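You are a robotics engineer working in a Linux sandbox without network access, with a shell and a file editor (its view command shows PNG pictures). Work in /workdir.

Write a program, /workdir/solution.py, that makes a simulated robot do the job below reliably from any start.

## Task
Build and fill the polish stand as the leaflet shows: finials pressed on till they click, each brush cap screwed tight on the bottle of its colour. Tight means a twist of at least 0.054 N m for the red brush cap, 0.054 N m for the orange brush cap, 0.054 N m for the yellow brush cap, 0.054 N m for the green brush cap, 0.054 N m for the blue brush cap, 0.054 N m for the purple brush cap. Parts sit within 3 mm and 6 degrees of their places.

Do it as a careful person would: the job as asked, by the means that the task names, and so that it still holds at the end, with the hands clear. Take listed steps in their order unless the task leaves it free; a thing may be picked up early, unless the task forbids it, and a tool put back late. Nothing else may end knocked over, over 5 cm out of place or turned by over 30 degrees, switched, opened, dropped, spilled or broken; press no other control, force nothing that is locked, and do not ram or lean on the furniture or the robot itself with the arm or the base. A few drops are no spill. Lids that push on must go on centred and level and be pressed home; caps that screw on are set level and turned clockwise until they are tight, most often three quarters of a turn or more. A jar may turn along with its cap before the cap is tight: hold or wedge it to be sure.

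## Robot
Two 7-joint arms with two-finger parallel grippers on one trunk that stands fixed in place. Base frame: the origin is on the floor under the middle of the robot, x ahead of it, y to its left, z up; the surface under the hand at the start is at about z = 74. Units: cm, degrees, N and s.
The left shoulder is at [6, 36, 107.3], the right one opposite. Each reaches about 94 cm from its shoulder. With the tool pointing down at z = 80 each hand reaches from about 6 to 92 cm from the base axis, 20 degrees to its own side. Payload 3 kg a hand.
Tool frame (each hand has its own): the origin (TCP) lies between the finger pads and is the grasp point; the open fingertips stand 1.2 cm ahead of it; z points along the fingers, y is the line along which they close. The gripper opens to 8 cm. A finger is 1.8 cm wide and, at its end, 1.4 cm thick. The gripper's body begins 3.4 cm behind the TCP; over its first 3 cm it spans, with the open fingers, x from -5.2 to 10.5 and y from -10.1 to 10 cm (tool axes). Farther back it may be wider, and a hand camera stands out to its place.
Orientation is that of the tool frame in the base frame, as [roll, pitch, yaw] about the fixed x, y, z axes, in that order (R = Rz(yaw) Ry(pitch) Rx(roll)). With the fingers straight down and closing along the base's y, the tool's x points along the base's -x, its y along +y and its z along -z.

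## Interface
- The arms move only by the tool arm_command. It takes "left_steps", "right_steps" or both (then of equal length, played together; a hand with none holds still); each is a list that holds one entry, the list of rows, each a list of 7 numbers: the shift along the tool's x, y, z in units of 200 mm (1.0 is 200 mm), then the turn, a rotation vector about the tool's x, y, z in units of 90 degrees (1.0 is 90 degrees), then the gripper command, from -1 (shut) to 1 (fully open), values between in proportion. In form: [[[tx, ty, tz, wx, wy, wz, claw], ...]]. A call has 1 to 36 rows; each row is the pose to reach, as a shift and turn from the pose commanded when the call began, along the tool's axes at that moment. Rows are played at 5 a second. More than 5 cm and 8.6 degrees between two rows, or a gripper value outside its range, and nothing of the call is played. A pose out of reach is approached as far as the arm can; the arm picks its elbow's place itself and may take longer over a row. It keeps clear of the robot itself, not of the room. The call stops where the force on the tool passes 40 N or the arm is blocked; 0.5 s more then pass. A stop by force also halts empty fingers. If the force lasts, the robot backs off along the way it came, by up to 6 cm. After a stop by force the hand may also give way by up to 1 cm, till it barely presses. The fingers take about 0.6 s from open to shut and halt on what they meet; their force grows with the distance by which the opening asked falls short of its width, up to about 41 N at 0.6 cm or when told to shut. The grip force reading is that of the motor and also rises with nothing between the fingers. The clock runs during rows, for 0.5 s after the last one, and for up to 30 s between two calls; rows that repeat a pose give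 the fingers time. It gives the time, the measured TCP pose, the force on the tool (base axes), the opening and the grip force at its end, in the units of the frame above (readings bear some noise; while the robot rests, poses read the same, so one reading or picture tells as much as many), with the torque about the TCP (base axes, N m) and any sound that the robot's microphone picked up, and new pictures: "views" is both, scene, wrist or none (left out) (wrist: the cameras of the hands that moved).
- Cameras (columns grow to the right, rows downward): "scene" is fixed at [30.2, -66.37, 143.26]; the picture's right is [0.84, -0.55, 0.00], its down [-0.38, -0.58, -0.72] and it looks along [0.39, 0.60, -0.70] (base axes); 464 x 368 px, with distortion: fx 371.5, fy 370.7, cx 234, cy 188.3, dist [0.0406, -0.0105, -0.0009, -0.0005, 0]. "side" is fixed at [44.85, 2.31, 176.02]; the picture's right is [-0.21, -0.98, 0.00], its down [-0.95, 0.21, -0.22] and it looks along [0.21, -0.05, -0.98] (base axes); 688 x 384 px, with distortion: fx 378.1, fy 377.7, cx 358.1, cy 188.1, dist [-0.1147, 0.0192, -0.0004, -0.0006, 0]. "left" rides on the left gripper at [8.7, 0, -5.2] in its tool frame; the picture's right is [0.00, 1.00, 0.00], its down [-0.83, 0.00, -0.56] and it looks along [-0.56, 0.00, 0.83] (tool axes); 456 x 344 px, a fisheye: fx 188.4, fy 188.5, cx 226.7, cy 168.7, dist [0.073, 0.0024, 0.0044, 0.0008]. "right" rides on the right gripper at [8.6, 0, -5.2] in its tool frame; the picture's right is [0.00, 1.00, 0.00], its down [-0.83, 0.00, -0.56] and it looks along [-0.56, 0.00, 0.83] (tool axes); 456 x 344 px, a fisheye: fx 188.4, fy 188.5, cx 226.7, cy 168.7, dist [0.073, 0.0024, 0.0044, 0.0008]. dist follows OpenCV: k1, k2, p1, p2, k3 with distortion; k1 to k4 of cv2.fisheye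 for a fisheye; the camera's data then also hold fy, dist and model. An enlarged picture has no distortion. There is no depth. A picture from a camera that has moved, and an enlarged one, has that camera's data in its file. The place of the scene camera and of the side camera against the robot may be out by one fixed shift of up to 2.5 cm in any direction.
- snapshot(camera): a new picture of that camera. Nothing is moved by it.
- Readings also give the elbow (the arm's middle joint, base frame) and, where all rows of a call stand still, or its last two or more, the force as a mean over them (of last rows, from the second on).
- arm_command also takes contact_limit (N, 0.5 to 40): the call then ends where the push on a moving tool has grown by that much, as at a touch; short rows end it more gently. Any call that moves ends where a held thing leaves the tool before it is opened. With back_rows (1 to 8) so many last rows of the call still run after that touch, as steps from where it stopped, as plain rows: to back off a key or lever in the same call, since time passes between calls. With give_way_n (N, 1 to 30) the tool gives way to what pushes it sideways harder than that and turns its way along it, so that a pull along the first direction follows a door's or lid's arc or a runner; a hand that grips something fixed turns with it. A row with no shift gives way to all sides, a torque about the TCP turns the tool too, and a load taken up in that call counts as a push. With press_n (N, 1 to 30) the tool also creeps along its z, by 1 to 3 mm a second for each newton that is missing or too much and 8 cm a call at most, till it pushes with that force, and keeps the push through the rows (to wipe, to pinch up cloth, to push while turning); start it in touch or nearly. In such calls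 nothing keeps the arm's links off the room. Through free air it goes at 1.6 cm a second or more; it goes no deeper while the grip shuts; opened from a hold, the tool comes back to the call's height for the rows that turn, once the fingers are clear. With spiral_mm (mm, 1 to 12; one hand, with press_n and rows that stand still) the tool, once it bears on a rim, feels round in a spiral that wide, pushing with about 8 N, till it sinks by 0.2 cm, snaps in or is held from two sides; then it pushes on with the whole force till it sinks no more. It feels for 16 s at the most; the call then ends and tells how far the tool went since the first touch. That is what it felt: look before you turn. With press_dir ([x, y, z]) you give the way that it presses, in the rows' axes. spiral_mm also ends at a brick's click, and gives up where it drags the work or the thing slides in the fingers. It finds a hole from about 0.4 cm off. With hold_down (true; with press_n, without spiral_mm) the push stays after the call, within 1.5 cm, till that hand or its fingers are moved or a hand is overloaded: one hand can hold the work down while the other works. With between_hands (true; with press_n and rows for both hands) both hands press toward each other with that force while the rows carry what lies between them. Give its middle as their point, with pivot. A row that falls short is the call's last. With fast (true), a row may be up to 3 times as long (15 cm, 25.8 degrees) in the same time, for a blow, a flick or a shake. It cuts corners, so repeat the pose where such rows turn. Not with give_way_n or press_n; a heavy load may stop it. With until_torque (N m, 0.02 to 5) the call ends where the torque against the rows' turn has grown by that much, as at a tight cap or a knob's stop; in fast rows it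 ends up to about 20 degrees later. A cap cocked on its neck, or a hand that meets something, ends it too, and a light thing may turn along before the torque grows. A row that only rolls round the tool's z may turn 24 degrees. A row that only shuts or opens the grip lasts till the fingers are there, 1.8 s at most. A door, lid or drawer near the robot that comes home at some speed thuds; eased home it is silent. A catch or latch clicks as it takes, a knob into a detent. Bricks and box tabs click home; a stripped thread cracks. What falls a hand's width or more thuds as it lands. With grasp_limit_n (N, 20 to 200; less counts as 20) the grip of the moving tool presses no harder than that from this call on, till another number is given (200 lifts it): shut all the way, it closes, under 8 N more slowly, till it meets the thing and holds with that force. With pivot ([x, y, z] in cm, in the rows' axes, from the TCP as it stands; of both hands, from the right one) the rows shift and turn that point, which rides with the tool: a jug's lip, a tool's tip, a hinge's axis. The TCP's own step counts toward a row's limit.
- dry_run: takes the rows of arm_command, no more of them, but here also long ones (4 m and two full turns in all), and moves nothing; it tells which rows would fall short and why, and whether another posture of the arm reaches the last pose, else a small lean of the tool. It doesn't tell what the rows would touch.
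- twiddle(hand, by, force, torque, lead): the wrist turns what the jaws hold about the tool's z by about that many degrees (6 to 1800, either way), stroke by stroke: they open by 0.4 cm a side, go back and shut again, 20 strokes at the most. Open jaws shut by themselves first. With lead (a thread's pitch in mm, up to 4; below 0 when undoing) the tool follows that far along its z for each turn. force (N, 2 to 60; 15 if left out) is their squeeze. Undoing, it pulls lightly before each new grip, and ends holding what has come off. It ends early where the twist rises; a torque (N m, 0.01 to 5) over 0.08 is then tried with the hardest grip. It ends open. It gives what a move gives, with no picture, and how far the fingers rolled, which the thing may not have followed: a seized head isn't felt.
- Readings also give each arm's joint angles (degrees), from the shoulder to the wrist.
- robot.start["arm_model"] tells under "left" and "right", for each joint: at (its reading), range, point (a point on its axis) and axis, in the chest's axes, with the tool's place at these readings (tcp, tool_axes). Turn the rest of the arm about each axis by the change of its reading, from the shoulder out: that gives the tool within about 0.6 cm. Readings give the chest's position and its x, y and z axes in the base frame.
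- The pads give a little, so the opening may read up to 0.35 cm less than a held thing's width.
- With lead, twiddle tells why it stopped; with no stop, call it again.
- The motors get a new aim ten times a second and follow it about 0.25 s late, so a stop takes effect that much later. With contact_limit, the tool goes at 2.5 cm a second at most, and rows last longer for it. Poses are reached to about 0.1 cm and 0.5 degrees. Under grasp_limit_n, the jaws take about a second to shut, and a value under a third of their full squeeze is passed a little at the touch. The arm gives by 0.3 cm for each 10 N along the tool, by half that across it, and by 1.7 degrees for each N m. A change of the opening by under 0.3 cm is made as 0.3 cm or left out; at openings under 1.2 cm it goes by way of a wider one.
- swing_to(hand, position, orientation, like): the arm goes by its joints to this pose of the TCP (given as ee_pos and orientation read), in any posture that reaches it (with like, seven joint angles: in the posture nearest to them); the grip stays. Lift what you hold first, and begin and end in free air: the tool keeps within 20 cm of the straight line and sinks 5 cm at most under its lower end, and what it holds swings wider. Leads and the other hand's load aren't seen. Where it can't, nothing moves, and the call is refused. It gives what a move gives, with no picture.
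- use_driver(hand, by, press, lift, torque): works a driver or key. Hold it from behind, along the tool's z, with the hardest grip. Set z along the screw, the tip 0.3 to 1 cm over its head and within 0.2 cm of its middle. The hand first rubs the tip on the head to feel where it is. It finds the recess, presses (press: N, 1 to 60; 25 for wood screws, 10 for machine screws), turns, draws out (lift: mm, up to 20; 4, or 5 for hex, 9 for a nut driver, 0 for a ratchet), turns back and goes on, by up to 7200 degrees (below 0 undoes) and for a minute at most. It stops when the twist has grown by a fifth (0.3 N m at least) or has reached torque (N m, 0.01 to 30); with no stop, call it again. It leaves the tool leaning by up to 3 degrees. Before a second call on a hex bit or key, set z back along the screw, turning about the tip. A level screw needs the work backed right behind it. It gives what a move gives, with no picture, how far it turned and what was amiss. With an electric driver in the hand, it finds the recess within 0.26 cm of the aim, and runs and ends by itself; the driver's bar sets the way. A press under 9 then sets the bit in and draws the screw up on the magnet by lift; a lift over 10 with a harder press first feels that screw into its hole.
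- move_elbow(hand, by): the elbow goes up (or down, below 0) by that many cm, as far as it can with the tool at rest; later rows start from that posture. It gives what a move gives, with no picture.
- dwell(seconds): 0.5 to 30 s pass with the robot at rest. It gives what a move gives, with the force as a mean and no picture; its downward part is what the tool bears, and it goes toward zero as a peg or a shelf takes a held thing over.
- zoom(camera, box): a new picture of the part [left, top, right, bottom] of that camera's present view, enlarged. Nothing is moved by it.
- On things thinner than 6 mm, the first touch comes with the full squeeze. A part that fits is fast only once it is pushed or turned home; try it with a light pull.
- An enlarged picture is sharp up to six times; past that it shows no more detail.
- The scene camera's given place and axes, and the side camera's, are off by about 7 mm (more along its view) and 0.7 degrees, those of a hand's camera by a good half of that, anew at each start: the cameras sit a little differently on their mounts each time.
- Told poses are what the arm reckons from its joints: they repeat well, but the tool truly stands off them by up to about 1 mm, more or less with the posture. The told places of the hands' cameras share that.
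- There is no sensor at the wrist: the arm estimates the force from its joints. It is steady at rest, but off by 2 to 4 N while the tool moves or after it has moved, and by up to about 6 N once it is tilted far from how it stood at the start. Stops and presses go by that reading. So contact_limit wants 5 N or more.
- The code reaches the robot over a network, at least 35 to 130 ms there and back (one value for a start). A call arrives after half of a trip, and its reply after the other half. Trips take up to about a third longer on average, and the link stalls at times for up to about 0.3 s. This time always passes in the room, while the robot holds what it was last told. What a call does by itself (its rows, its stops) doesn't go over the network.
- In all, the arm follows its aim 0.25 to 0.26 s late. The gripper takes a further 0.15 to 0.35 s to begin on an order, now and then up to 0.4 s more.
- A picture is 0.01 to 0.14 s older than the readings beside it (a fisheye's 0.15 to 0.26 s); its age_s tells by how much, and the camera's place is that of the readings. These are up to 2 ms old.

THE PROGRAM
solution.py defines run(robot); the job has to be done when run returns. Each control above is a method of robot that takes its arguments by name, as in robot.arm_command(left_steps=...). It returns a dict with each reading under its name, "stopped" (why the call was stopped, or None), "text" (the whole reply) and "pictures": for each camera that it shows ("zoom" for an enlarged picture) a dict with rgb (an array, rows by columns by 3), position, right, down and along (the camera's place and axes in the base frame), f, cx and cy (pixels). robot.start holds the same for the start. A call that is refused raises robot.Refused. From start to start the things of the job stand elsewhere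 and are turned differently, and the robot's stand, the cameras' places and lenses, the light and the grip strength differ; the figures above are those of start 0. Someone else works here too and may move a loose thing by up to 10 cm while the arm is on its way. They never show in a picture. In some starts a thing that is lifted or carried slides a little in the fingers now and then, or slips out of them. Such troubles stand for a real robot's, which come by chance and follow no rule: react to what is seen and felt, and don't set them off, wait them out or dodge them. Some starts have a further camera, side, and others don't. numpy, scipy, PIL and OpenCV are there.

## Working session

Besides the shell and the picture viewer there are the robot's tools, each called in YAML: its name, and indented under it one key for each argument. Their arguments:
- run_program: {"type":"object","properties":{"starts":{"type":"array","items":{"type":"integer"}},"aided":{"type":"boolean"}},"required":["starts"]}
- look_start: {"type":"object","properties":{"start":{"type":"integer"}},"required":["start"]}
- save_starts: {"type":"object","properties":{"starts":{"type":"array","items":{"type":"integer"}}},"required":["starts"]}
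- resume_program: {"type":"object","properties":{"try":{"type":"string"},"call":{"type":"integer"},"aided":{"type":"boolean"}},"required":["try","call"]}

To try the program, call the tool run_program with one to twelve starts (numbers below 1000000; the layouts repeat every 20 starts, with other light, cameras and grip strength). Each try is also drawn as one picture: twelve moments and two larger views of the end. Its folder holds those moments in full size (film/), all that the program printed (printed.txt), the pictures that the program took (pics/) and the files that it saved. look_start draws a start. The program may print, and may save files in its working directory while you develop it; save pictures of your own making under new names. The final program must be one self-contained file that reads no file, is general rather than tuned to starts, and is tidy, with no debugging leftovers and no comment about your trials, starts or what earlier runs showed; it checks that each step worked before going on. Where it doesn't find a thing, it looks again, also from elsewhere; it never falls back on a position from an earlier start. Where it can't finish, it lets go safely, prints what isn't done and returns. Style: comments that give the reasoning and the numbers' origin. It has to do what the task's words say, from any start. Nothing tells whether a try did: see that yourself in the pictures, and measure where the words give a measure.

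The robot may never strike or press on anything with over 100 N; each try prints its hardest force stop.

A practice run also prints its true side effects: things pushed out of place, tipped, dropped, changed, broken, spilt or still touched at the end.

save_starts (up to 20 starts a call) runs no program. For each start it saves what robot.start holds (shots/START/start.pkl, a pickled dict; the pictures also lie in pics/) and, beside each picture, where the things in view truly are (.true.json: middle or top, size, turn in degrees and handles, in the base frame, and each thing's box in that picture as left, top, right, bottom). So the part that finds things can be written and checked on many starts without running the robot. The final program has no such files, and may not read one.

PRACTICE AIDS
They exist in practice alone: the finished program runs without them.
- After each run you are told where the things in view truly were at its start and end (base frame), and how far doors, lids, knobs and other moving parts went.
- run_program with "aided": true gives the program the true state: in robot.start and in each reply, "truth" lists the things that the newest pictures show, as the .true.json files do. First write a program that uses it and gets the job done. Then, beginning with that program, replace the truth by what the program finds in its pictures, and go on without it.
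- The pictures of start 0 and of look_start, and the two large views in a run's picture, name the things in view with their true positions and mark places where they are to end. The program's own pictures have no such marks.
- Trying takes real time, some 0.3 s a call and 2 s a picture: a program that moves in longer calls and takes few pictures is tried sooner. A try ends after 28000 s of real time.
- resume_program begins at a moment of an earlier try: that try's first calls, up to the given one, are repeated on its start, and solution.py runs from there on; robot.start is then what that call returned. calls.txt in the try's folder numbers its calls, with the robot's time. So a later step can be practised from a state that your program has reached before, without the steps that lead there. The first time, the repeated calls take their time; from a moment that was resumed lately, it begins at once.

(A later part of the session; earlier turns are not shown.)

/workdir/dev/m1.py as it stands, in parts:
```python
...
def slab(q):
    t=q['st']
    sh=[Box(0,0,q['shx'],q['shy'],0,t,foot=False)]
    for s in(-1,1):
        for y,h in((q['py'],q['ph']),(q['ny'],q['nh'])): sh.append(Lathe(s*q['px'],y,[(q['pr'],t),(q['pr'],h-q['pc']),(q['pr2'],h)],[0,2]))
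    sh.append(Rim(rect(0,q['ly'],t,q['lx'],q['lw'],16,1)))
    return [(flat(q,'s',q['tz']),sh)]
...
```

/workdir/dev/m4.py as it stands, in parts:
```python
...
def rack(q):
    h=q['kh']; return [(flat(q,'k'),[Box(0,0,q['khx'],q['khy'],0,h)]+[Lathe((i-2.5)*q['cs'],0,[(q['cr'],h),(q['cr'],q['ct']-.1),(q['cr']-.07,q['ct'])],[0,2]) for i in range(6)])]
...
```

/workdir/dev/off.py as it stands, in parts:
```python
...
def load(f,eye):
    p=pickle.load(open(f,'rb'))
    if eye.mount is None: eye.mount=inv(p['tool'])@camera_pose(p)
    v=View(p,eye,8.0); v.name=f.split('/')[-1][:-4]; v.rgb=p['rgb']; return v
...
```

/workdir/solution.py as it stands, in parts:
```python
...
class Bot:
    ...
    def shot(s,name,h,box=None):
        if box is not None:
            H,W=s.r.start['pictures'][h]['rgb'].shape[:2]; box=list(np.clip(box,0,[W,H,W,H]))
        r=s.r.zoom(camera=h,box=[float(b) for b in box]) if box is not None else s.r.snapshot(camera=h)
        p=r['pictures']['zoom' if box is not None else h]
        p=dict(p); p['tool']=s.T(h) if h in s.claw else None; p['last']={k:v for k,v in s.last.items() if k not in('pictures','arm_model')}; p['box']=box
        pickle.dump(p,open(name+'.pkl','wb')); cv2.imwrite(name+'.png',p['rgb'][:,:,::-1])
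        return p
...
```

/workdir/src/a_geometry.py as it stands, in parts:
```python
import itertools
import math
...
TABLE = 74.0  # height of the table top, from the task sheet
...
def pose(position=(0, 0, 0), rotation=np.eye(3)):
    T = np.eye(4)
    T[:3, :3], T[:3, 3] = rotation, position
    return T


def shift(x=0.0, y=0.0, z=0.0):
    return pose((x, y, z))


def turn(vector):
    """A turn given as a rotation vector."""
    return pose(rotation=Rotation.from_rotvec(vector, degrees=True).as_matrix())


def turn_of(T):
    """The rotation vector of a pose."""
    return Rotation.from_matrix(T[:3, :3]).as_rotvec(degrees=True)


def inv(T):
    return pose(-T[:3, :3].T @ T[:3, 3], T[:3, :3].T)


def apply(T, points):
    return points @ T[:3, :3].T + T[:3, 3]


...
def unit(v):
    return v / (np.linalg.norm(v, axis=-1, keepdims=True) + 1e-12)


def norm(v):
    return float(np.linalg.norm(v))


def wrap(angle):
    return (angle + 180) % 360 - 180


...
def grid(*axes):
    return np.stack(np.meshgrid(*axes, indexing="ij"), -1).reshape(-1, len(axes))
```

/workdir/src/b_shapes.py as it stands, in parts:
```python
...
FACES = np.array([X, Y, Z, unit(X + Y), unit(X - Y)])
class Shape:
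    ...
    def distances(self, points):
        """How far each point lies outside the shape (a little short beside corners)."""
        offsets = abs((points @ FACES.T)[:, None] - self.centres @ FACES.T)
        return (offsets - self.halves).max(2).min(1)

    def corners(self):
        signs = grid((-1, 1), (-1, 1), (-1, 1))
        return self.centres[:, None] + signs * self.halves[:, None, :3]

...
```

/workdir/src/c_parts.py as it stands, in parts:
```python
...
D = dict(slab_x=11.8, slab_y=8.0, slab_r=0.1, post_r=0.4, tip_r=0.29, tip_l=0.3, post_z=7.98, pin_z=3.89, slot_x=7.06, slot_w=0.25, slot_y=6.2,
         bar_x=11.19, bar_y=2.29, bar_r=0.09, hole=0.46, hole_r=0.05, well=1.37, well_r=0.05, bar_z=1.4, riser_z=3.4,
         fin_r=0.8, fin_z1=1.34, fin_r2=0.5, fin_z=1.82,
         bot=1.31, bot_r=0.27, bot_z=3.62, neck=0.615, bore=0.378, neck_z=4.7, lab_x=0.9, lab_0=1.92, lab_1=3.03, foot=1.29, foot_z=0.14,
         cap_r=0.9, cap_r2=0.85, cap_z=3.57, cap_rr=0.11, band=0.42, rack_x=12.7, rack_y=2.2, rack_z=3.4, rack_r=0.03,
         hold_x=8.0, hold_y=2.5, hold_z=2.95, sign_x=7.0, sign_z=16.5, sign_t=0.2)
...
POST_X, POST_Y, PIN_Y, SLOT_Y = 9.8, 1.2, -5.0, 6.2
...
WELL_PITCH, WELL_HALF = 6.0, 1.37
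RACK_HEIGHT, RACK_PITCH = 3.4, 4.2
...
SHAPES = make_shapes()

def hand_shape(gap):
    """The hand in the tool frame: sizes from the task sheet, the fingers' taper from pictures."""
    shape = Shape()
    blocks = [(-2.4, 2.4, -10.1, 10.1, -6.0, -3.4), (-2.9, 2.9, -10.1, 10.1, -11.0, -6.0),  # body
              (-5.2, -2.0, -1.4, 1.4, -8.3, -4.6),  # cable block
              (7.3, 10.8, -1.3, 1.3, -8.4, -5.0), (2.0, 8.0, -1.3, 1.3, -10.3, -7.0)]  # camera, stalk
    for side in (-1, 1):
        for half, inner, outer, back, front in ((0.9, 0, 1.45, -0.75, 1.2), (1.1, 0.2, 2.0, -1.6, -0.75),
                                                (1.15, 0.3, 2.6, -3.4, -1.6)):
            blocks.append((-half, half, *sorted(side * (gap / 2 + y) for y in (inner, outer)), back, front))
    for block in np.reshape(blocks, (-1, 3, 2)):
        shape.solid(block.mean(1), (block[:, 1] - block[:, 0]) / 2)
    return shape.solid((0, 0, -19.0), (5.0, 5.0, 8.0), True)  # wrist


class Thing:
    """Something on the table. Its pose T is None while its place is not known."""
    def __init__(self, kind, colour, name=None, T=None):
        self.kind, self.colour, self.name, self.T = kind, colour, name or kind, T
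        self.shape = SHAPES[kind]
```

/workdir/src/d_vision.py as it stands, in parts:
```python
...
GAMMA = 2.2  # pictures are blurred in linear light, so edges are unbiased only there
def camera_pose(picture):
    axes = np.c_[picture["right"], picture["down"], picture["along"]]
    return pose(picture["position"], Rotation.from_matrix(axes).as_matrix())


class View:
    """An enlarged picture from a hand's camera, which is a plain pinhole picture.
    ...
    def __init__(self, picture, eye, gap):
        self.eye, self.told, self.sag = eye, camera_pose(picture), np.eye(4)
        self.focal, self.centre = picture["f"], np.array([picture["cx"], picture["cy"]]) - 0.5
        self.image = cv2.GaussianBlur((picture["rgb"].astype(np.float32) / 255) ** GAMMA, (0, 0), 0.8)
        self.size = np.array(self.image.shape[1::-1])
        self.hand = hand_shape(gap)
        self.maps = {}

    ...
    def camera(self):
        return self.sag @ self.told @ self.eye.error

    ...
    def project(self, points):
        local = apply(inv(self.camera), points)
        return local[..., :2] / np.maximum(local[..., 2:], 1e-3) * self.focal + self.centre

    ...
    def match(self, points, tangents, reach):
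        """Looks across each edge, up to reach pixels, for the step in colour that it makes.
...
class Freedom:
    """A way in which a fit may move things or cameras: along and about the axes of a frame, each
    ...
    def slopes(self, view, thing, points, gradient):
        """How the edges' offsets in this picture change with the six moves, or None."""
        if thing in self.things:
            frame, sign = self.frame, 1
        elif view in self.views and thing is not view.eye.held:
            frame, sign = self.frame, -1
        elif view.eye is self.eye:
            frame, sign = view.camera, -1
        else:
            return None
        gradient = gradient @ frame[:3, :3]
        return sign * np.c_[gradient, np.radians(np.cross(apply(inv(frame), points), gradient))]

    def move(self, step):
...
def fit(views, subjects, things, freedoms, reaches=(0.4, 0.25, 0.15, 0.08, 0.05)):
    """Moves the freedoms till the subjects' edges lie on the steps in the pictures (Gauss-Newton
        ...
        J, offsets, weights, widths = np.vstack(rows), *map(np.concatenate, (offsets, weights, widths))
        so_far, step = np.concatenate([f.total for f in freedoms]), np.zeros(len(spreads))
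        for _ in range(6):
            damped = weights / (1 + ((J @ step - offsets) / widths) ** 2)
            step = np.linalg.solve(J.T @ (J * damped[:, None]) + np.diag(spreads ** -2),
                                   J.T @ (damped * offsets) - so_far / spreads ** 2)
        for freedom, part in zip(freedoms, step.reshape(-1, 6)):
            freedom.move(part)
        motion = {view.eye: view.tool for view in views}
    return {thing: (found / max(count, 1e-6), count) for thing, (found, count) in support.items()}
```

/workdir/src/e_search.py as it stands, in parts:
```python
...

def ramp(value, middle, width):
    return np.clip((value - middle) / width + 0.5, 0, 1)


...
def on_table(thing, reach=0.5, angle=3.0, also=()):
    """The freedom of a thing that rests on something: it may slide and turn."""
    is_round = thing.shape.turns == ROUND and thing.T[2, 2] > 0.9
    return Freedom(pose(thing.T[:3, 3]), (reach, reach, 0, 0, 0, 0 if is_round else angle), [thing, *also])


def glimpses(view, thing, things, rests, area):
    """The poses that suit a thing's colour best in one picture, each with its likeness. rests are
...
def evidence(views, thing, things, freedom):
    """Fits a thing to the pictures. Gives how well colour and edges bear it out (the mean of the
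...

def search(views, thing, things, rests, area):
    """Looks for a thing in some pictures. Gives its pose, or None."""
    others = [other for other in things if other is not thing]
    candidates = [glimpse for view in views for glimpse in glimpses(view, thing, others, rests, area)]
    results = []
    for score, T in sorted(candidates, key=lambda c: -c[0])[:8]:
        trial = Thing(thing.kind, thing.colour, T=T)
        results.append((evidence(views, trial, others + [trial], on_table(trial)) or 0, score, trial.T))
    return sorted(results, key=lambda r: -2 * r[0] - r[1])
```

```bash
cd /workdir; python3 - <<'E'
s=open('src/e_search.py').read()
a=s.index("def search(")
s=s[:a]+'''def search(views, thing, things, rests, area, freedom=on_table):
    """Looks for a thing in some pictures. Gives its pose, or None."""
    others = [other for other in things if other is not thing]
    candidates = [glimpse for view in views for glimpse in glimpses(view, thing, others, rests, area)]
    best, best_pose = 0, None
    for score, T in sorted(candidates, key=lambda c: -c[0])[:8]:
        trial = Thing(thing.kind, thing.colour, T=T)
        borne_out = evidence(views, trial, others + [trial], freedom(trial)) or 0
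        if borne_out > PRESENT and borne_out + score / 3 > best:
            best, best_pose = borne_out + score / 3, trial.T
    return best_pose

'''
s=s.replace("def ramp(","PRESENT = 0.65  # evidence for a thing in its place is 0.7 to 0.95; for a look-alike it stays under this\n\n\ndef ramp(")
open('src/e_search.py','w').write(s)
s=open('src/d_vision.py').read()
s=s.replace("        motion = {view.eye: view.tool for view in views}\n","")
s=s.replace("self.eye, self.told, self.sag = eye, camera_pose(picture), np.eye(4)","self.eye, self.told, self.sag = eye, camera_pose(picture), np.eye(4)")
open('src/d_vision.py','w').write(s)
E
cat > src/f_arm.py <<'E'

# ----------------------------------------------------------------------------------------------
# Moving an arm.
# ----------------------------------------------------------------------------------------------

DOWN = pose(rotation=np.diag([-1.0, 1.0, -1.0]))  # fingers down, camera toward the robot

# From the arm's model: the wrist's middle lies 20.7 behind the TCP and 8.8 toward the shoulder,
# and can get 71.9 from the shoulder. The last joint turns 164 either way from its middle.
WRIST_BACK, WRIST_ASIDE, STRETCH, ROLL = 20.7, 8.8, 71.2, 152.0


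class Setback(Exception):
    """A step did not go as planned; it is worth looking again and trying anew."""


def tool_down(yaw=0.0, tilt=0.0):
    """A tool orientation; a tilt above 0 points the fingers away from the camera's side."""
    return turn(yaw * Z) @ turn(-tilt * Y) @ DOWN


def yaw_of(T):
    return math.degrees(math.atan2(T[1, 0], T[0, 0]))


def lean_of(axis):
    """The least turn, as a rotation vector, that takes z to this direction."""
    return unit(np.cross(Z, axis)) * math.degrees(math.acos(np.clip(axis[2], -1, 1)))


class Obstacles:
    """What a hand has to keep clear of: these things and the table."""

    def __init__(self, things):
        self.cloud = np.vstack([np.zeros((0, 3))] + [apply(t.T, t.shape.cloud()) for t in things])
        self.faces = np.vstack([np.zeros((0, 5, 3))] + [[FACES @ t.T[:3, :3].T] * len(t.shape.halves) for t in things])
        self.halves = np.vstack([np.zeros((0, 5))] + [t.shape.halves for t in things])
        centres = np.vstack([np.zeros((0, 3))] + [apply(t.T, t.shape.centres) for t in things])
        self.middles = (self.faces * centres[:, None]).sum(2)

    def room(self, shape, T):
        """The gap, up to 3 cm, between a shape at pose T and the nearest obstacle."""
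        corners = shape.corners().reshape(-1, 3)
        cloud = apply(inv(T), self.cloud)
        cloud = cloud[((cloud > corners.min(0) - 3) & (cloud < corners.max(0) + 3)).all(1)]
        corners = apply(T, corners)
        to_solids = (abs(self.faces @ corners.T - self.middles[..., None]) - self.halves[..., None]).max(1)
        return min(shape.distances(cloud).min(initial=3), to_solids.min(initial=3), corners[:, 2].min() - TABLE)


class Arm:
    """One arm with its gripper and camera. Poses that it takes and gives are true ones: sag, the
    arm's own error as last seen in a picture, is put on and taken off here."""

    def __init__(self, robot, side):
        self.robot, self.side, self.sign = robot, side, 1 if side == "left" else -1
        self.shoulder = robot.start["chest position"] + np.array([6.0, 36.0 * self.sign, 0.0])
        self.reading, self.sag = robot.start, np.eye(4)
        self.aim = self.told  # rows count from the pose last commanded, not from the one reached
        self.claw = 1.0
        self.lens = robot.start["pictures"][side]
        self.mount, self.error = inv(self.told) @ camera_pose(self.lens), np.eye(4)
        self.table = None  # the table's colour in this camera
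        self.held = self.grip = None  # the thing in the fingers, and its pose in the tool frame

    @property
    def told(self):
        angles = self.reading[self.side + "_orientation"]
        return pose(self.reading[self.side + "_ee_pos"], Rotation.from_euler("xyz", angles, degrees=True).as_matrix())

    @property
    def tool(self):
        return self.sag @ self.told

    @property
    def gap(self):
        return self.reading[self.side + "_finger_gap"]

    def wrist(self, T):
        """Where the wrist's middle is for this pose, and how far the last joint is off its middle."""
        along, span = T[:3, 2], T[:3, 3] - self.shoulder
        outward = unit(span - (span @ along) * along)
        roll = math.degrees(math.atan2(np.cross(outward, T[:3, 0]) @ along, -outward @ T[:3, 0]))
        return T[:3, 3] - WRIST_BACK * along - WRIST_ASIDE * outward, wrap(roll + 45 * self.sign)

    def strain(self, T):
        """0 for an easy pose, more toward the ends of the arm's range, infinite beyond them."""
        wrist, roll = self.wrist(T)
        stretch = norm(wrist - self.shoulder)
        if stretch > STRETCH or abs(roll) > ROLL:
            return math.inf
        return max(0, stretch - 67) ** 2 / 8 + (roll / 130) ** 4

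    def within_reach(self, T):
        """The pose, drawn toward the shoulder as far as the arm's length asks."""
        span = self.wrist(T)[0] - self.shoulder
        return pose(-unit(span * [1, 1, 0]) * 1.05 * max(0, norm(span) - STRETCH)) @ T

    def room(self, T, obstacles, gap, load=None):
        """The gap between the obstacles and the hand, the wrist (a ball of 8 cm) and the load."""
        wrist = self.wrist(T)[0]
        room = min(obstacles.room(hand_shape(round(gap, 1)), T), wrist[2] - TABLE - 8,
                   np.linalg.norm(obstacles.cloud - wrist, axis=1).min(initial=99) - 8)
        return min(room, obstacles.room(load.shape, T @ self.grip)) if load else room

    def path(self, start, end, step=4.0):
        """Poses from start to end. Turning about the vertical and leaning are blended apart, so
        that a load stays upright and the last joint does not go round by its stop."""
        ends = []
        for T in (start, end):
            lean = lean_of(-T[:3, 2])
            yaw = yaw_of(turn(-lean) @ T @ DOWN)
            span = T[:3, 3] - self.shoulder
            middle = math.degrees(math.atan2(span[1], span[0])) - 45 * self.sign
            ends.append(np.r_[T[:3, 3], middle + wrap(yaw - middle), apply(turn(-yaw * Z), lean)])
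        change = ends[1] - ends[0]
        count = max(1, math.ceil(max(norm(change[:3]) / step, (abs(change[3]) + norm(change[4:])) / 8)))
        return [pose(p[:3]) @ turn(p[3] * Z) @ turn(p[4:]) @ DOWN
                for p in ends[0] + np.outer(np.arange(1, count + 1) / count, change)]

    def call(self, control, **arguments):
        self.reading = getattr(self.robot, control)(**arguments)
        if self.held:
            self.held.T = self.tool @ self.grip
        return self.reading["stopped"]

    def follow(self, poses, **options):
        """Plays the poses as rows. Gives the reason if the robot stopped on the way."""
        poses = [inv(self.sag) @ T for T in poses]
        for first in range(0, len(poses), 20):  # 20 rows turn by less than half a circle
            steps = [inv(self.aim) @ T for T in poses[first:first + 20]]
            rows = [[*map(float, T[:3, 3] / 20), *map(float, turn_of(T) / 90), self.claw] for T in steps]
            self.aim = self.aim @ steps[-1]
            stopped = self.call("arm_command", **{self.side + "_steps": [rows]}, **options)
            if not stopped and "out of reach" in self.reading["text"]:
                stopped = "out of reach"
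            if stopped:
                self.aim = self.told
                return stopped
        return None

    def line(self, T, step=3.0, rest=1, **options):
        """Goes straight to a pose; the rows of rest let the arm, which lags, catch up."""
        return self.follow(self.path(self.sag @ self.aim, T, step) + [T] * rest, **options)

    def go(self, T, step=3.0, **options):
        """As line, where nothing should be met."""
        stopped = self.line(T, step, **options)
        if stopped:
            raise Setback(f"the {self.side} hand was stopped: {stopped}")

    def travel(self, T, things):
        """Goes to a pose over whatever stands between, no higher than it takes to clear that."""
        obstacles = Obstacles([thing for thing in things if thing is not self.held])
        start = self.sag @ self.aim
        wanted = min(1.5, *(self.room(end, obstacles, self.gap, self.held) - 0.05 for end in (start, T)))
        routes = [[start, T]] + [
            [start, *(self.within_reach(shift(z=max(start[2, 3], T[2, 3]) + rise - end[2, 3]) @ end)
                      for end in (start, T)), T] for rise in (0, 2, 4, 7, 10, 14, 18, 23, 28)]
        for route in routes:
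            # Only the way up and the way down may pass as near to things as the two ends lie.
            short = len(route) == 2 and norm(start[:3, 3] - T[:3, 3]) < 3
            margins = [wanted, 1.5, wanted] if len(route) > 2 else [wanted if short else 1.5]
            legs = list(zip(route, route[1:]))
            if all(self.room(self.within_reach(P), obstacles, self.gap, self.held) >= margin
                   for leg, margin in zip(legs, margins) for P in self.path(*leg, 1.5)):
                break
        else:
            raise Setback(f"no free way for the {self.side} hand")
        for one, other in legs:
            if not np.allclose(one, other, atol=0.01):
                poses = [self.within_reach(P) for P in self.path(one, other)]
                stopped = self.follow(poses + poses[-1:] * (2 if other is T else 0))
                if stopped:
                    raise Setback(f"the {self.side} hand was stopped: {stopped}")

    def set_gap(self, gap, **options):
        """Opens or shuts the fingers; such a row lasts till they are there."""
        self.claw = float(np.clip(gap / 4 - 1, -1, 1))
        return self.follow([self.sag @ self.aim] * 2, **options)

    def picture(self, box):
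        picture = self.robot.zoom(camera=self.side, box=[float(b) for b in box])["pictures"]["zoom"]
        view = View(picture, self, self.gap)
        view.sag = self.sag
        return view

    def look(self, points, margin=12):
        """An enlarged picture that holds these points, as far as the fisheye sees them."""
        x, y, z = apply(inv(self.tool @ self.mount @ self.error), np.reshape(points, (-1, 3))).T
        angle = np.minimum(np.arctan2(np.hypot(x, y), z), 1.3)
        radius = angle * (1 + self.lens["dist"][0] * angle ** 2) * self.lens["f"]
        pixels = unit(np.c_[x, y]) * radius[:, None] + (self.lens["cx"], self.lens["cy"])
        size = np.array(self.lens["rgb"].shape[1::-1])
        low, high = np.clip(pixels.min(0) - margin, 0, size), np.clip(pixels.max(0) + margin, 0, size)
        half = np.clip((high - low).max() / 2, 40, size / 2)  # under 40, enlarging adds no detail
        middle = np.clip((low + high) / 2, half, size - half)
        return self.picture([*(middle - half), *(middle + half)])

    def facing(self, point, distance, yaw, tilt):
        """The tool pose from which the camera looks at a point from this far off."""
        T = tool_down(yaw, tilt)
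        return pose(point - apply(T @ self.mount, distance * Z)) @ T

E
python3 - <<'E'
s=open('/workdir/src/b_shapes.py').read()
s=s.replace('''    def corners(self):''','''    def cloud(self):
        """Points all over the surface, the edges among them."""
        edges = self.edges[:, :3] + self.edges[:, 12:13] * (self.edges[:, 6:9] + self.edges[:, 9:12])
        return np.vstack([edges, self.skin[:, :3]])

    def corners(self):''')
open('/workdir/src/b_shapes.py','w').write(s)
s=open('/workdir/src/c_parts.py').read()
s=s.replace("def hand_shape(gap):","@functools.cache\ndef hand_shape(gap):")
open('/workdir/src/c_parts.py','w').write(s)
s=open('/workdir/src/a_geometry.py').read()
s=s.replace("import itertools","import functools\nimport itertools")
open('/workdir/src/a_geometry.py','w').write(s)
E
python3 -c "
import pickle
s=pickle.load(open('/workdir/shots/2/start.pkl','rb')); print({k:(v if k not in('rgb',) else v.shape) for k,v in s['pictures']['left'].items()}); print(s.keys())
p=pickle.load(open('/workdir/runs/009_start40/R_s0.pkl','rb')); print({k:v for k,v in p.items() if k not in('rgb','tool')})
"
```

```text
{'position': array([ 48.37,  12.37, 104.65]), 'right': array([3.0e-04, 1.0e+00, 1.2e-03]), 'down': array([ 0.8271, -0.0009,  0.562 ]), 'along': array([ 5.620e-01,  8.000e-04, -8.271e-01]), 'f': 188.4, 'cx': 226.7, 'cy': 168.7, 'fy': 188.5, 'dist': array([0.073 , 0.0024, 0.0044, 0.0008]), 'model': 'fisheye', 'age_s': 0.176, 'rgb': (344, 456, 3)}
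dict_keys(['stopped', 'text', 'time_s', 'left_ee_pos', 'left_orientation', 'left_contact_force', 'left_ft_torque', 'left_finger_gap', 'left_grip_force', 'left_joint angles', 'left_elbow', 'right_ee_pos', 'right_orientation', 'right_contact_force', 'right_ft_torque', 'right_finger_gap', 'right_grip_force', 'right_joint angles', 'right_elbow', 'chest position', 'chest axes', 'pictures', 'arm_model'])
{'position': array([ 49.09, -50.09, 111.88]), 'right': array([8.e-04, 1.e+00, 1.e-03]), 'down': array([ 0.8267, -0.0012,  0.5626]), 'along': array([ 5.626e-01,  4.000e-04, -8.267e-01]), 'f': 271.0, 'cx': 227.1, 'cy': 312.7, 'age_s': 0.188, 'last': {'stopped': None, 'text': "time_s: 4.0\nleft_ee_pos: [57.87, 41.96, 105.64]\nleft_orientation: [-179.9, -7.9, -179.8]\nleft_contact_force: [0.3, 1.3, -0.5]\nleft_mean force: [0.05, 1.08, -0.24]\nleft_ft_torque: [-0.09, -0.13, -0.14]\nleft_finger_gap: 8.01\nleft_grip_force: 0.1\nleft_joint angles: [-3.6, 0.9, -2.8, 118.1, -0.7, 68.8, -5.8]\nleft_elbow: [14.71, 36.9, 138.8]\nright_ee_pos: [57.67, -50.02, 106.78]\nright_orientation: [180.0, 0.0, -180.0]\nright_contact_force: [-0.1, 0.1, -0.2]\nright_mean force: [-0.75, 0.06, -0.26]\nright_ft_torque: [0.13, -0.1, -0.02]\nright_finger_gap: 8.01\nright_grip_force: 0.2\nright_joint angles: [-4.8, -1.8, -10.3, 121.2, -0.4, 60.6, -14.9]\nright_elbow: [12.9, -38.1, 139.09]\nright joints allow a turn about the tool's z of: [130.0, -190.0]\nchest position: [-0.01, 0.02, 107.3]\nchest axes: [[1.0, 0.0, 0.0], [0.0, 1.0, 0.0], [0.0, 0.0, 1.0]]", 'time_s': 4.0, 'left_ee_pos': [57.87, 41.96, 105.64], 'left_orientation': [-179.9, -7.9, -179.8], 'left_contact_force': [0.3, 1.3, -0.5], 'left_mean force': [0.05, 1.08, -0.24], 'left_ft_torque': [-0.09, -0.13, -0.14], 'left_finger_gap': 8.01, 'left_grip_force':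 0.1, 'left_joint angles': [-3.6, 0.9, -2.8, 118.1, -0.7, 68.8, -5.8], 'left_elbow': [14.71, 36.9, 138.8], 'right_ee_pos': [57.67, -50.02, 106.78], 'right_orientation': [180.0, 0.0, -180.0], 'right_contact_force': [-0.1, 0.1, -0.2], 'right_mean force': [-0.75, 0.06, -0.26], 'right_ft_torque': [0.13, -0.1, -0.02], 'right_finger_gap': 8.01, 'right_grip_force': 0.2, 'right_joint angles': [-4.8, -1.8, -10.3, 121.2, -0.4, 60.6, -14.9], 'right_elbow': [12.9, -38.1, 139.09], "right joints allow a turn about the tool's z of": [130.0, -190.0], 'chest position': [-0.01, 0.02, 107.3], 'chest axes': [[1.0, 0.0, 0.0], [0.0, 1.0, 0.0], [0.0, 0.0, 1.0]], 'truth': [{'name': 'marble slab', 'centre': [62.2, -5.0, 78.0], 'size': [23.6, 16.0, 8.0], 'yaw': -88.0, 'tilt': 0, 'foot_top_z': [74.0, 82.0]}, {'name': 'riser block', 'centre': [74.8, -27.5, 75.7], 'size': [22.4, 4.6, 3.4], 'yaw': -90.0, 'tilt': 0, 'foot_top_z': [74.0, 77.4]}, {'name': 'well bar', 'centre': [48.8, -33.4, 74.7], 'size': [22.4, 4.6, 1.4], 'yaw': -88.0, 'tilt': 0, 'foot_top_z': [74.0, 75.4]}, {'name': 'well bar', 'centre': [67.7, -33.2, 74.7], 'size': [22.4, 4.6, 1.4], 'yaw': -88.0, 'tilt': 0, 'foot_top_z': [74.0, 75.4]}, {'name': 'colour sign', 'centre': [93.0, 7.6, 82.6], 'size': [14.0, 0.4, 16.5], 'yaw': -100.0, 'tilt': 0, 'foot_top_z': [74.4, 90.9]}, {'name': 'red polish bottle', 'centre': [66.1, 15.6, 76.3], 'size': [2.6, 2.6, 4.7], 'yaw': -91.0, 'tilt': 0, 'foot_top_z': [74.0, 78.7]}, {'name': 'orange polish bottle', 'centre': [53.3, 10.7, 76.3], 'size': [2.6, 2.6, 4.7], 'yaw': -63.0, 'tilt': 0, 'foot_top_z': [74.0, 78.7]}, {'name': 'yellow polish bottle', 'centre': [65.7, 30.5, 76.3], 'size': [2.6, 2.6, 4.7], 'yaw': -117.0, 'tilt': 0, 'foot_top_z': [74.0, 78.7]}, {'name': 'green polish bottle', 'centre': [65.5, 24.6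, 76.3], 'size': [2.6, 2.6, 4.7], 'yaw': -60.0, 'tilt': 0, 'foot_top_z': [74.0, 78.7]}, {'name': 'blue polish bottle', 'centre': [48.5, 16.8, 76.3], 'size': [2.6, 2.6, 4.7], 'yaw': -67.0, 'tilt': 0, 'foot_top_z': [74.0, 78.7]}, {'name': 'purple polish bottle', 'centre': [78.4, -2.1, 76.3], 'size': [2.6, 2.6, 4.7], 'yaw': -92.0, 'tilt': 0, 'foot_top_z': [74.0, 78.7]}, {'name': 'brass finial', 'centre': [75.1, -6.4, 74.9], 'size': [1.6, 1.6, 1.9], 'yaw': -79.0, 'tilt': 0, 'foot_top_z': [74.0, 75.9]}, {'name': 'brass finial', 'centre': [80.2, -23.3, 74.9], 'size': [1.6, 1.6, 1.9], 'yaw': -62.0, 'tilt': 0, 'foot_top_z': [74.0, 75.9]}, {'name': 'red brush cap', 'centre': [76.0, 22.2, 77.8], 'size': [1.8, 1.8, 6.4], 'yaw': -87.0, 'tilt': 0, 'foot_top_z': [74.6, 81.0]}, {'name': 'orange brush cap', 'centre': [76.6, 9.6, 77.8], 'size': [1.8, 1.8, 6.4], 'yaw': -87.0, 'tilt': 0, 'foot_top_z': [74.6, 81.0]}, {'name': 'yellow brush cap', 'centre': [75.6, 30.6, 77.8], 'size': [1.8, 1.8, 6.4], 'yaw': -87.0, 'tilt': 0, 'foot_top_z': [74.6, 81.0]}]}, 'box': [np.int64(112), np.int64(14), np.int64(342), np.int64(250)]}
```

```bash
cd /workdir; python3 - <<'E'
s=open('src/d_vision.py').read()
a=s.index("        if thing in self.things:"); b=s.index("        gradient = gradient @ frame")
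s=s[:a]+'''        frame, sign = self.frame, (thing in self.things) - (view in self.views)
        if view.eye is self.eye:
            frame, sign = view.camera, -1
        if not sign:
            return None
'''+s[b:]
open('src/d_vision.py','w').write(s)
s=open('src/c_parts.py').read()
s=s.replace("        self.shape = SHAPES[kind]\n","        self.shape = SHAPES[kind]\n        self.base = None  # the thing that it sits on or in\n")
open('src/c_parts.py','w').write(s)
s=open('src/f_arm.py').read()
s=s.replace("""        start = self.sag @ self.aim
        wanted""","""        start, self.sag = self.aim, np.eye(4)  # the sag of one posture says nothing of the next
        wanted""")
open('src/f_arm.py','w').write(s)
E
cat > src/g_plan.py <<'E'

# ----------------------------------------------------------------------------------------------
# Choosing grasps.
# ----------------------------------------------------------------------------------------------

Grasp = collections.namedtuple("Grasp", "pose width cost")  # the tool's pose in the thing's frame
Move = collections.namedtuple("Move", "arm grasp seat cost")  # seat: the thing's pose on its base
OPEN_BY = 1.2  # the fingers come down this much wider than the thing
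LET_GO_BY = 0.7


def grasps(kind):
    """The ways to hold a kind of thing, apart from those that its symmetry repeats.

    Each puts a point of the pads, 0.4 ahead of the TCP, at a point of the thing, with the hand
    tilted about the line along which the fingers close. Tilts lengthen the reach, and the steep
    ones take up what lies on its side.
    """
    def ways(point, yaw, width, tilts, best_tilt=0, cost=0.0):
        return [Grasp(pose(point) @ tool_down(yaw, tilt) @ shift(z=-0.4), width,
                      cost + (abs(tilt - best_tilt) / 40) ** 2) for tilt in tilts]

    steep = (-55, -45, -30, -15, 0, 15, 25, 35, 45, 55)
    if kind == "riser":
        # Leaning back lets the camera see the riser's end, which tells if it slides along.
        return [g for x in (-1, -2.5, 1) for g in ways((x, 0, 2.2), 0, 4.6, (-20, -10, 0, 15), -20, abs(x + 1) / 4)]
    if kind == "bar":
        # With the fingers in two wells, nothing sticks out at the sides, where there is no room.
        web = WELL_PITCH - 2 * WELL_HALF
        return ([g for x in (-3, 3) for g in ways((x, 0, 1.1), 90, web, (0, 10), 0)]
                + ways((-1, 0, 1.3), 0, 4.6, (-20, 0), -20, 2))
    if kind == "finial":
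        return [g for z in (1.1, 1.3, 1.45) for g in ways((0, 0, z), 0, 1.6, steep, 0, 2 * (z - 1.1))]
    if kind == "bottle":
        return [g for z in (2.8, 3.2) for g in ways((0, 0, z), 0, 2.6, steep, 0, z - 2.8)]
    return ways((0, 0, 2.3), 0, 1.75, steep)


def hand_cost(arm, T, gap, obstacles):
    """How awkward it is to have the hand here and to come and go by the way straight up."""
    cost = arm.strain(T) + arm.strain(shift(z=6) @ T)
    if cost < math.inf:
        room = min(arm.room(shift(z=z) @ T, obstacles, gap) for z in (0, 3))
        cost += math.inf if room < 0.15 else 0.25 / min(room, 1.5)
    return cost


def plan(arms, thing, start, base, seat, things):
    """The easiest way for one of the arms to take a thing from pose start to a seat on a base (a
    pose in the base's frame), or None."""
    obstacles = Obstacles([other for other in things if other is not thing])
    spins = [turn(angle * Z) for angle in thing.shape.turns]
    best = None
    for arm, grasp in sorted(itertools.product(arms, grasps(thing.kind)), key=lambda pair: pair[1].cost):
        cost, chosen = grasp.cost, []
        for T, extra in ((start, OPEN_BY), (base @ seat, LET_GO_BY)):
            if cost < (best.cost if best else math.inf):
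                costs = [hand_cost(arm, T @ spin @ grasp.pose, grasp.width + extra, obstacles) for spin in spins]
                cost += min(costs)
                chosen.append(spins[int(np.argmin(costs))])
        if cost < (best.cost if best else math.inf):
            at_start, at_seat = chosen
            best = Move(arm, grasp._replace(pose=at_start @ grasp.pose), seat @ at_seat @ inv(at_start), cost)
    return best

E
sed -i 's/^import functools/import collections\nimport functools/' src/a_geometry.py
cat > src/h_scene.py <<'E'

# ----------------------------------------------------------------------------------------------
# Keeping track of where things are.
# ----------------------------------------------------------------------------------------------

FRONT_ROW, BACK_ROW = ("red", "orange", "yellow"), ("green", "blue", "purple")  # from the left
COLOURS = FRONT_ROW + BACK_ROW
WORK_AREA = (40, 92, -66, 46)  # the part of the table that the hands can get at
WIDE = (112, 14, 342, 250)  # the part of a hand's picture that the fingers leave free


def rests_of(thing):
    """The poses in which a thing may stand on the table, each with the turns to try."""
    level = shift(z=TABLE)
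    if thing.kind == "slab":  # front and back look alike at first, so both are kept in the running
        return [(level, np.arange(-180, 0, 6)), (level, np.arange(0, 180, 6))]
    if thing.kind == "leaflet":
        return [(shift(z=0.3) @ level @ turn(-30 * X), np.arange(-140, -39, 5))]
    if thing.kind == "board":
        return [(shift(z=D['hold_z']) @ level, np.arange(-150, -29, 6))]
    if thing.kind == "cap":
        return [(shift(z=RACK_HEIGHT) @ level, [0])]
    return [(level, {"bottle": np.arange(0, 90, 15), "finial": [0]}.get(thing.kind, np.arange(-180, 0, 5)))]


class Scene:
    """The things, the two arms, and the looking that keeps the poses true."""

    def __init__(self, robot):
        self.right, self.left = self.arms = Arm(robot, "right"), Arm(robot, "left")
        self.slab, self.leaflet = Thing("slab", "white"), Thing("leaflet", "white")
        self.sign, self.holder, self.rack = Thing("sign", "black"), Thing("holder", None), Thing("rack", None)
        self.riser = Thing("riser", "black")
        self.bars = [Thing("bar", "brown", "well bar") for _ in range(2)]
        self.bottles = {c: Thing("bottle", c, c + " bottle") for c in COLOURS}
        self.caps = {c: Thing("cap", c, c + " cap") for c in COLOURS}
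        self.finials = [Thing("finial", "brass") for _ in range(2)]
        # In the order of finding them: big things first, so that no small one is seen in them.
        self.all = [self.slab, self.leaflet, self.sign, self.holder, self.riser, *self.bars,
                    *self.bottles.values(), *self.caps.values(), self.rack, *self.finials]

    @property
    def things(self):
        return [thing for thing in self.all if thing.T is not None]

    def riders(self, base):
        return [rider for thing in self.things if thing.base is base for rider in [thing] + self.riders(thing)]

    def use(self, arm):
        """Takes the other arm out of the way, to its own side of the table."""
        other = self.left if arm is self.right else self.right
        aside = shift(46, 52 * other.sign, TABLE + 32) @ tool_down()
        if norm(other.told[:3, 3] - aside[:3, 3]) > 2:
            other.travel(aside, self.things)
        return arm

    def overlook(self, arm, y, x=57.7):
        """A wide picture from above, from a height that clears everything on the table."""
        self.use(arm).travel(arm.within_reach(shift(x, y, TABLE + 33) @ tool_down()), self.things)
        return arm.picture(WIDE)

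    def circle(self, arm, point, stations):
        """Pictures of a point from several sides: (distance, yaw, tilt) for each."""
        views = []
        for station in stations:
            T = arm.facing(point, *station)
            arm.travel(arm.within_reach(shift(z=max(0, TABLE + 22 - T[2, 3])) @ T), self.things)
            views.append(arm.look(point + grid((-11, 11), (-11, 11), [0])))
        return views

    def survey(self):
        """Finds everything and works out how the cameras sit on their mounts.

        A mount's error of several mm shifts all that the camera sees in a way that turns with
        the hand, so pictures of the same things from several sides give it away.
        """
        right, left = self.arms
        wide = [self.overlook(right, y) for y in (-50, -24)]
        right.table = np.median([view.image[:300] for view in wide], (0, 1, 2))
        self.find_slab(wide)
        mounts = [Freedom(np.eye(4), [0.5] * 6, eye=arm) for arm in self.arms]
        coarse = (1.4, 1.0, 0.7, 0.5, 0.3, 0.2, 0.1)
        views = wide[1:] + self.circle(right, apply(self.slab.T, 3 * Z),
                                       ((29, 0, 0), (36, 35, 15), (29, 90, -5), (29, -80, -25)))
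        freedoms = [mounts[0], on_table(self.slab, 1.0)]
        for count in range(1, len(views) + 1):  # one more side at a time keeps each edge within reach
            fit(views[:count], [self.slab], self.things, freedoms, coarse)

        wide += [self.overlook(left, y) for y in (28, self.slab.T[1, 3] + 16)]
        left.table = np.median([view.image[:300] for view in wide[2:]], (0, 1, 2))
        fit(wide[3:], [self.slab], self.things, mounts[1:], coarse)
        for thing in self.all:
            self.find_in(wide, thing)
        bottles = [b.T[:3, 3] for b in self.bottles.values() if b.T is not None] or [self.slab.T[:3, 3]]
        views += self.circle(left, np.mean(bottles, 0) + 2 * Z, ((29, 60, -25), (36, -20, 15), (29, -100, -5)))
        views += wide[:1] + wide[2:]
        subjects = [thing for thing in self.things if thing is not self.leaflet]
        freedoms = mounts + [on_table(thing) for thing in subjects]
        fit(views, subjects, self.things, freedoms, (0.5, 0.35, 0.25))
        freedoms += [Freedom(view.tool, [0.03] * 6, views=[view]) for view in views]  # each posture's sag
        fit(views, subjects, self.things, freedoms, (0.2, 0.12, 0.08, 0.05))
        for thing in self.all:
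            self.find_in(views, thing)

    def find_slab(self, views):
        def loosely(thing):  # the camera's height and tilt are not known well yet
            return Freedom(pose(thing.T[:3, 3]), (0.5, 0.5, 0.5, 0.5, 0.5, 3), [thing])

        T = search(views[-1:], self.slab, [], rests_of(self.slab), (50, 80, -40, 14), loosely)
        if T is None:
            raise Setback("the slab is not to be seen")
        self.slab.T = shift(*T[:2, 3], TABLE) @ turn(yaw_of(T) * Z)

    def find_in(self, views, thing):
        """Looks in these pictures for a thing whose place is not known."""
        if thing.T is not None or thing is self.holder:
            return
        if thing is self.sign:
            board = Thing("board", "black")  # the part that stands out of the holder
            T = search(views, board, self.things, rests_of(board), (70, 102, -36, 36))
            if T is not None:
                self.holder.T = T @ shift(z=-D['hold_z'])
                self.sign.T, self.sign.base = self.holder.T @ shift(z=0.4), self.holder
        elif thing is self.rack:
            self.find_rack(views)
        else:
            area = (75, 105, -60, 25) if thing is self.leaflet else WORK_AREA
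            thing.T = search(views, thing, self.things, rests_of(thing), area)

    def find_rack(self, views):
        """The rack has the table's colour, so it is found by the row of caps that stand in it."""
        caps = [cap for cap in self.caps.values() if cap.T is not None]
        if len(caps) == len(self.caps):
            points = np.array([cap.T[:2, 3] for cap in caps])
            along = np.linalg.svd(points - points.mean(0))[2][0]
            self.rack.T = shift(*points.mean(0), TABLE) @ turn(math.degrees(math.atan2(along[1], along[0])) * Z)
            for cap in caps:
                cap.base = self.rack

    def measure(self, arm, views, subjects, reaches=(0.3, 0.2, 0.12, 0.08, 0.05)):
        """Refits things, and what the hand holds, to pictures taken from about one posture."""
        freedoms = [Freedom(pose(arm.tool[:3, 3]), (0, 0, 0.05, 0.04, 0.04, 0), [arm.held] * bool(arm.held), views)]
        for thing in self.things:
            riders = self.riders(thing)
            if thing is arm.held:
                thing.T = views[-1].tool @ arm.grip
                freedoms.append(Freedom(views[-1].tool, (0.1, 0.1, 0.1, 0.5, 1.0, 0.5), [thing]))
            elif thing.base is None and any(t in subjects for t in [thing] + riders):
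                freedoms.append(on_table(thing, also=riders))
            elif thing in subjects:  # it has only its play on the base
                freedoms.append(on_table(thing, 0.04, 2.0 if thing.kind == "bottle" else 0.1, riders))
        support = fit(views, subjects, self.things, freedoms, reaches)
        arm.sag = views[-1].sag
        if arm.held:
            arm.grip = inv(views[-1].tool) @ arm.held.T
        return support

E
cat > src/i_job.py <<'E'

# ----------------------------------------------------------------------------------------------
# The job.
# ----------------------------------------------------------------------------------------------

def corners_of(thing):
    return apply(thing.T, thing.shape.corners().reshape(-1, 3))


class Job(Scene):

    def pick(self, thing, move):
        arm, grasp = self.use(move.arm), move.grasp
        arm.set_gap(grasp.width + OPEN_BY)
        arm.travel(shift(z=6) @ thing.T @ grasp.pose, self.things)
        views = [arm.look(corners_of(thing), 50)]
        self.measure(arm, views, [thing], (0.5, 0.3, 0.2, 0.12, 0.08))
        arm.go(thing.T @ grasp.pose, 0.5, contact_limit=8, rest=2)
        views.append(arm.look(corners_of(thing)))
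        self.measure(arm, views, [thing])
        arm.set_gap(0)
        if abs(arm.gap - grasp.width) > 0.5:
            raise Setback(f"the fingers did not close on the {thing.name}")
        # The pads have centred the thing and squared it to themselves.
        off = inv(arm.tool) @ thing.T @ grasp.pose
        arm.held, arm.grip = thing, shift(off[0, 3], 0, off[2, 3]) @ turn(turn_of(off) * Y) @ inv(grasp.pose)
        thing.base = None
        arm.go(shift(z=4) @ arm.sag @ arm.aim, 1.0)

    def put(self, thing, move, base, entry):
        arm = move.arm

        def tool_for(height):
            return base.T @ shift(z=height) @ move.seat @ inv(arm.grip)

        arm.travel(tool_for(entry + 1.5), self.things)
        stand = [self.slab] + [t for t in self.riders(self.slab) if t.kind in ("riser", "bar")]
        views = [arm.look(corners_of(self.slab)), arm.look([*corners_of(thing), apply(base.T, move.seat[:3, 3])])]
        self.measure(arm, views, [thing] + stand + [base] * (base not in stand))
        arm.go(tool_for(entry + 0.4), 0.5)
        stopped = arm.line(tool_for(0.05), 0.25, contact_limit=8)
        left = (inv(base.T @ move.seat) @ thing.T)[2, 3]
        print(thing.name, 'left', vec(inv(base.T @ move.seat) @ thing.T), stopped)
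        return left

    def let_go(self, thing, move, base):
        arm = move.arm
        arm.held = None
        arm.set_gap(move.grasp.width + LET_GO_BY)
        thing.T, thing.base = base.T @ move.seat, base
        arm.go(shift(z=5) @ arm.sag @ arm.aim, 1.5)

E
cat > dev/hook.py <<'E'

# ======== dev hooks ========
import pickle, base64, zlib, time, traceback
np.set_printoptions(precision=2,suppress=True,linewidth=170)
def vec(T): return np.r_[T[:3,3],turn_of(T)]
LOG=open('log.txt','w'); NP=[0]; NC=[0]
def log(*a): print(*a,file=LOG,flush=True)
_print=print
def print(*a,**k):
    _print(*a,**k)
    if 'file' not in k: _print('##',*a,file=LOG,flush=True)
STD=('time_s','left_','right_','chest','left joints','right joints')
class Spy:
    def __init__(s,r): s.r=r; s.start=r.start; s.Refused=r.Refused
    def __getattr__(s,n):
        f=getattr(s.r,n)
        def g(**k):
            NC[0]+=1
            try: r=f(**k)
            except Exception as e: log(NC[0],'EXC',n,str(e)[:300]); raise
            if n in('zoom','snapshot'):
                NP[0]+=1; p=list(r['pictures'].values())[0]
                if SAVE: pickle.dump(p,open('p%03d.pkl'%NP[0],'wb'))
                return r
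            h='left' if 'left_steps' in k or k.get('hand')=='left' else 'right'
            extra=[l for l in r['text'].split('\n') if not l.startswith(STD)]
            o={a:b for a,b in k.items() if not a.endswith('steps')}
            if h+'_ee_pos' in r: log(NC[0],'%.0f'%r['time_s'],h[0],'' if n=='arm_command' else n,len(k[h+'_steps'][0]) if h+'_steps' in k else '',o or '',r[h+'_ee_pos'],r[h+'_orientation'],'F',r[h+'_contact_force'],'g',r[h+'_finger_gap'],r[h+'_grip_force'],' | '.join(extra))
            else: log(NC[0],n,r['text'])
            return r
        return g
SAVE=True
_pic=Arm.picture
def pic(s,box):
    v=_pic(s,box); v.n=NP[0]; return v
Arm.picture=pic
def overlay(v,subjects,things,reach=2.5):
    g=v.image**(1/GAMMA); im=np.ascontiguousarray(np.clip(g[:,:,::-1]*(135/np.percentile(g,75)),0,255).astype(np.uint8))
    for t in subjects:
        P,tg,w=v.edges(t,things)
        if not len(P): continue
        _,off,d=v.match(P,tg,reach)
        for a,o,dd in zip(v.project(P),off,d): cv2.circle(im,tuple(np.round(a*16).astype(int)),12,(0,255,0) if dd>0 and abs(o)<reach*.6 else (0,0,255),-1,cv2.LINE_AA,4)
    cv2.putText(im,str(v.n),(4,16),0,.55,(255,255,255)); return im
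_measure=Scene.measure
def measure(s,arm,views,subjects,*a,**k):
    before={t:t.T.copy() for t in subjects}; grip=arm.grip if arm.held else None
    if SAVE: pickle.dump((state(s),arm.side,[(v.n,v.sag,arm.gap) for v in views],[s.all.index(t) for t in subjects if t in s.all]),open('m%03d.pkl'%views[-1].n,'wb'))
    r=_measure(s,arm,views,subjects,*a,**k)
    log('   measure',[v.n for v in views],'sag',vec(inv(arm.told)@arm.tool)[2:5],*['%s %.2f/%d %s'%(t.name,*r[t],(vec(arm.grip@inv(grip)) if t is arm.held else vec(inv(before[t])@t.T)[[0,1,5]])) for t in subjects])
    for v in views: cv2.imwrite('o%03d.jpg'%v.n,overlay(v,subjects,s.things))
    return r
Scene.measure=measure
def state(j):
    return dict(things=[(t.T,j.all.index(t.base) if t.base else None) for t in j.all],
      arms=[{k:(j.all.index(v) if k=='held' and v else {a:(b if a!='rgb' else b.shape) for a,b in v.items()} if k=='lens' else {a:b for a,b in v.items() if a not in('pictures','arm_model','truth','text')} if k=='reading' else v) for k,v in a.__dict__.items() if k!='robot'} for a in j.arms],
      extra={k:v for k,v in j.__dict__.items() if isinstance(v,(int,float,str,bool))})
def restore(robot,st):
    class R: start=None
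    j=Job.__new__(Job); init=Arm.__init__; Arm.__init__=lambda s,r,side:None; Job.__init__(j,robot); Arm.__init__=init
    for t,(T,b) in zip(j.all,st['things']): t.T=T; t.base=None if b is None else j.all[b]
    for a,d in zip(j.arms,st['arms']):
        a.__dict__.update(d); a.robot=robot; a.held=None if d['held'] is None else j.all[d['held']]; a.lens=dict(d['lens'],rgb=np.zeros(d['lens']['rgb']))
    j.__dict__.update(st['extra']); return j
def save(j,name):
    pickle.dump(state(j),open('st_%s.pkl'%name,'wb')); log('== saved',name,'call',NC[0])
def resumed(robot): return restore(Spy(robot),pickle.loads(zlib.decompress(base64.b64decode(STATE))))
def dump(j):
    for t in j.all: log('  ',t.name,None if t.T is None else (t.T[:3,3].round(2),round(yaw_of(t.T),1)))
E
cat > build.py <<'E'
import sys,glob,base64,zlib
"build.py final | build.py dev [experiment.py [state.pkl]]"
src=''.join(open(f).read() for f in sorted(glob.glob('/workdir/src/[a-z]*_*.py')))
if sys.argv[1]!='final':
    src+=open('/workdir/dev/hook.py').read()
    if len(sys.argv)>3: src+='\nSTATE=%r\n'%base64.b64encode(zlib.compress(open(sys.argv[3],'rb').read()))
    if len(sys.argv)>2: src+=open(sys.argv[2]).read()
else: src=src.rstrip()+'\n'
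compile(src,'solution.py','exec'); open('/workdir/solution.py','w').write(src)
E
cat > dev/x1.py <<'E'
def run(robot):
    j=Job(Spy(robot)); j.survey(); dump(j); save(j,'survey')
    print([vec(a.error) for a in j.arms])
    steps=[(j.riser,j.slab,shift(0,POST_Y,2.2),5.8),(j.bars[0],j.slab,shift(0,PIN_Y,2.2),1.7),(j.bars[1],j.slab,shift(0,POST_Y,5.6),2.4)]
    for k,(t,base,seat,entry) in enumerate(steps):
        t0=time.time(); m=plan(j.arms,t,t.T,base.T,seat,j.things); print(t.name,m.arm.side,vec(m.grasp.pose),'%.1f %.1fs'%(m.cost,time.time()-t0))
        j.pick(t,m); left=j.put(t,m,base,entry)
        if left>.3: return
        j.let_go(t,m,base); save(j,'s%d'%k)
E
python3 build.py dev dev/x1.py
```

```text
(no output)
```

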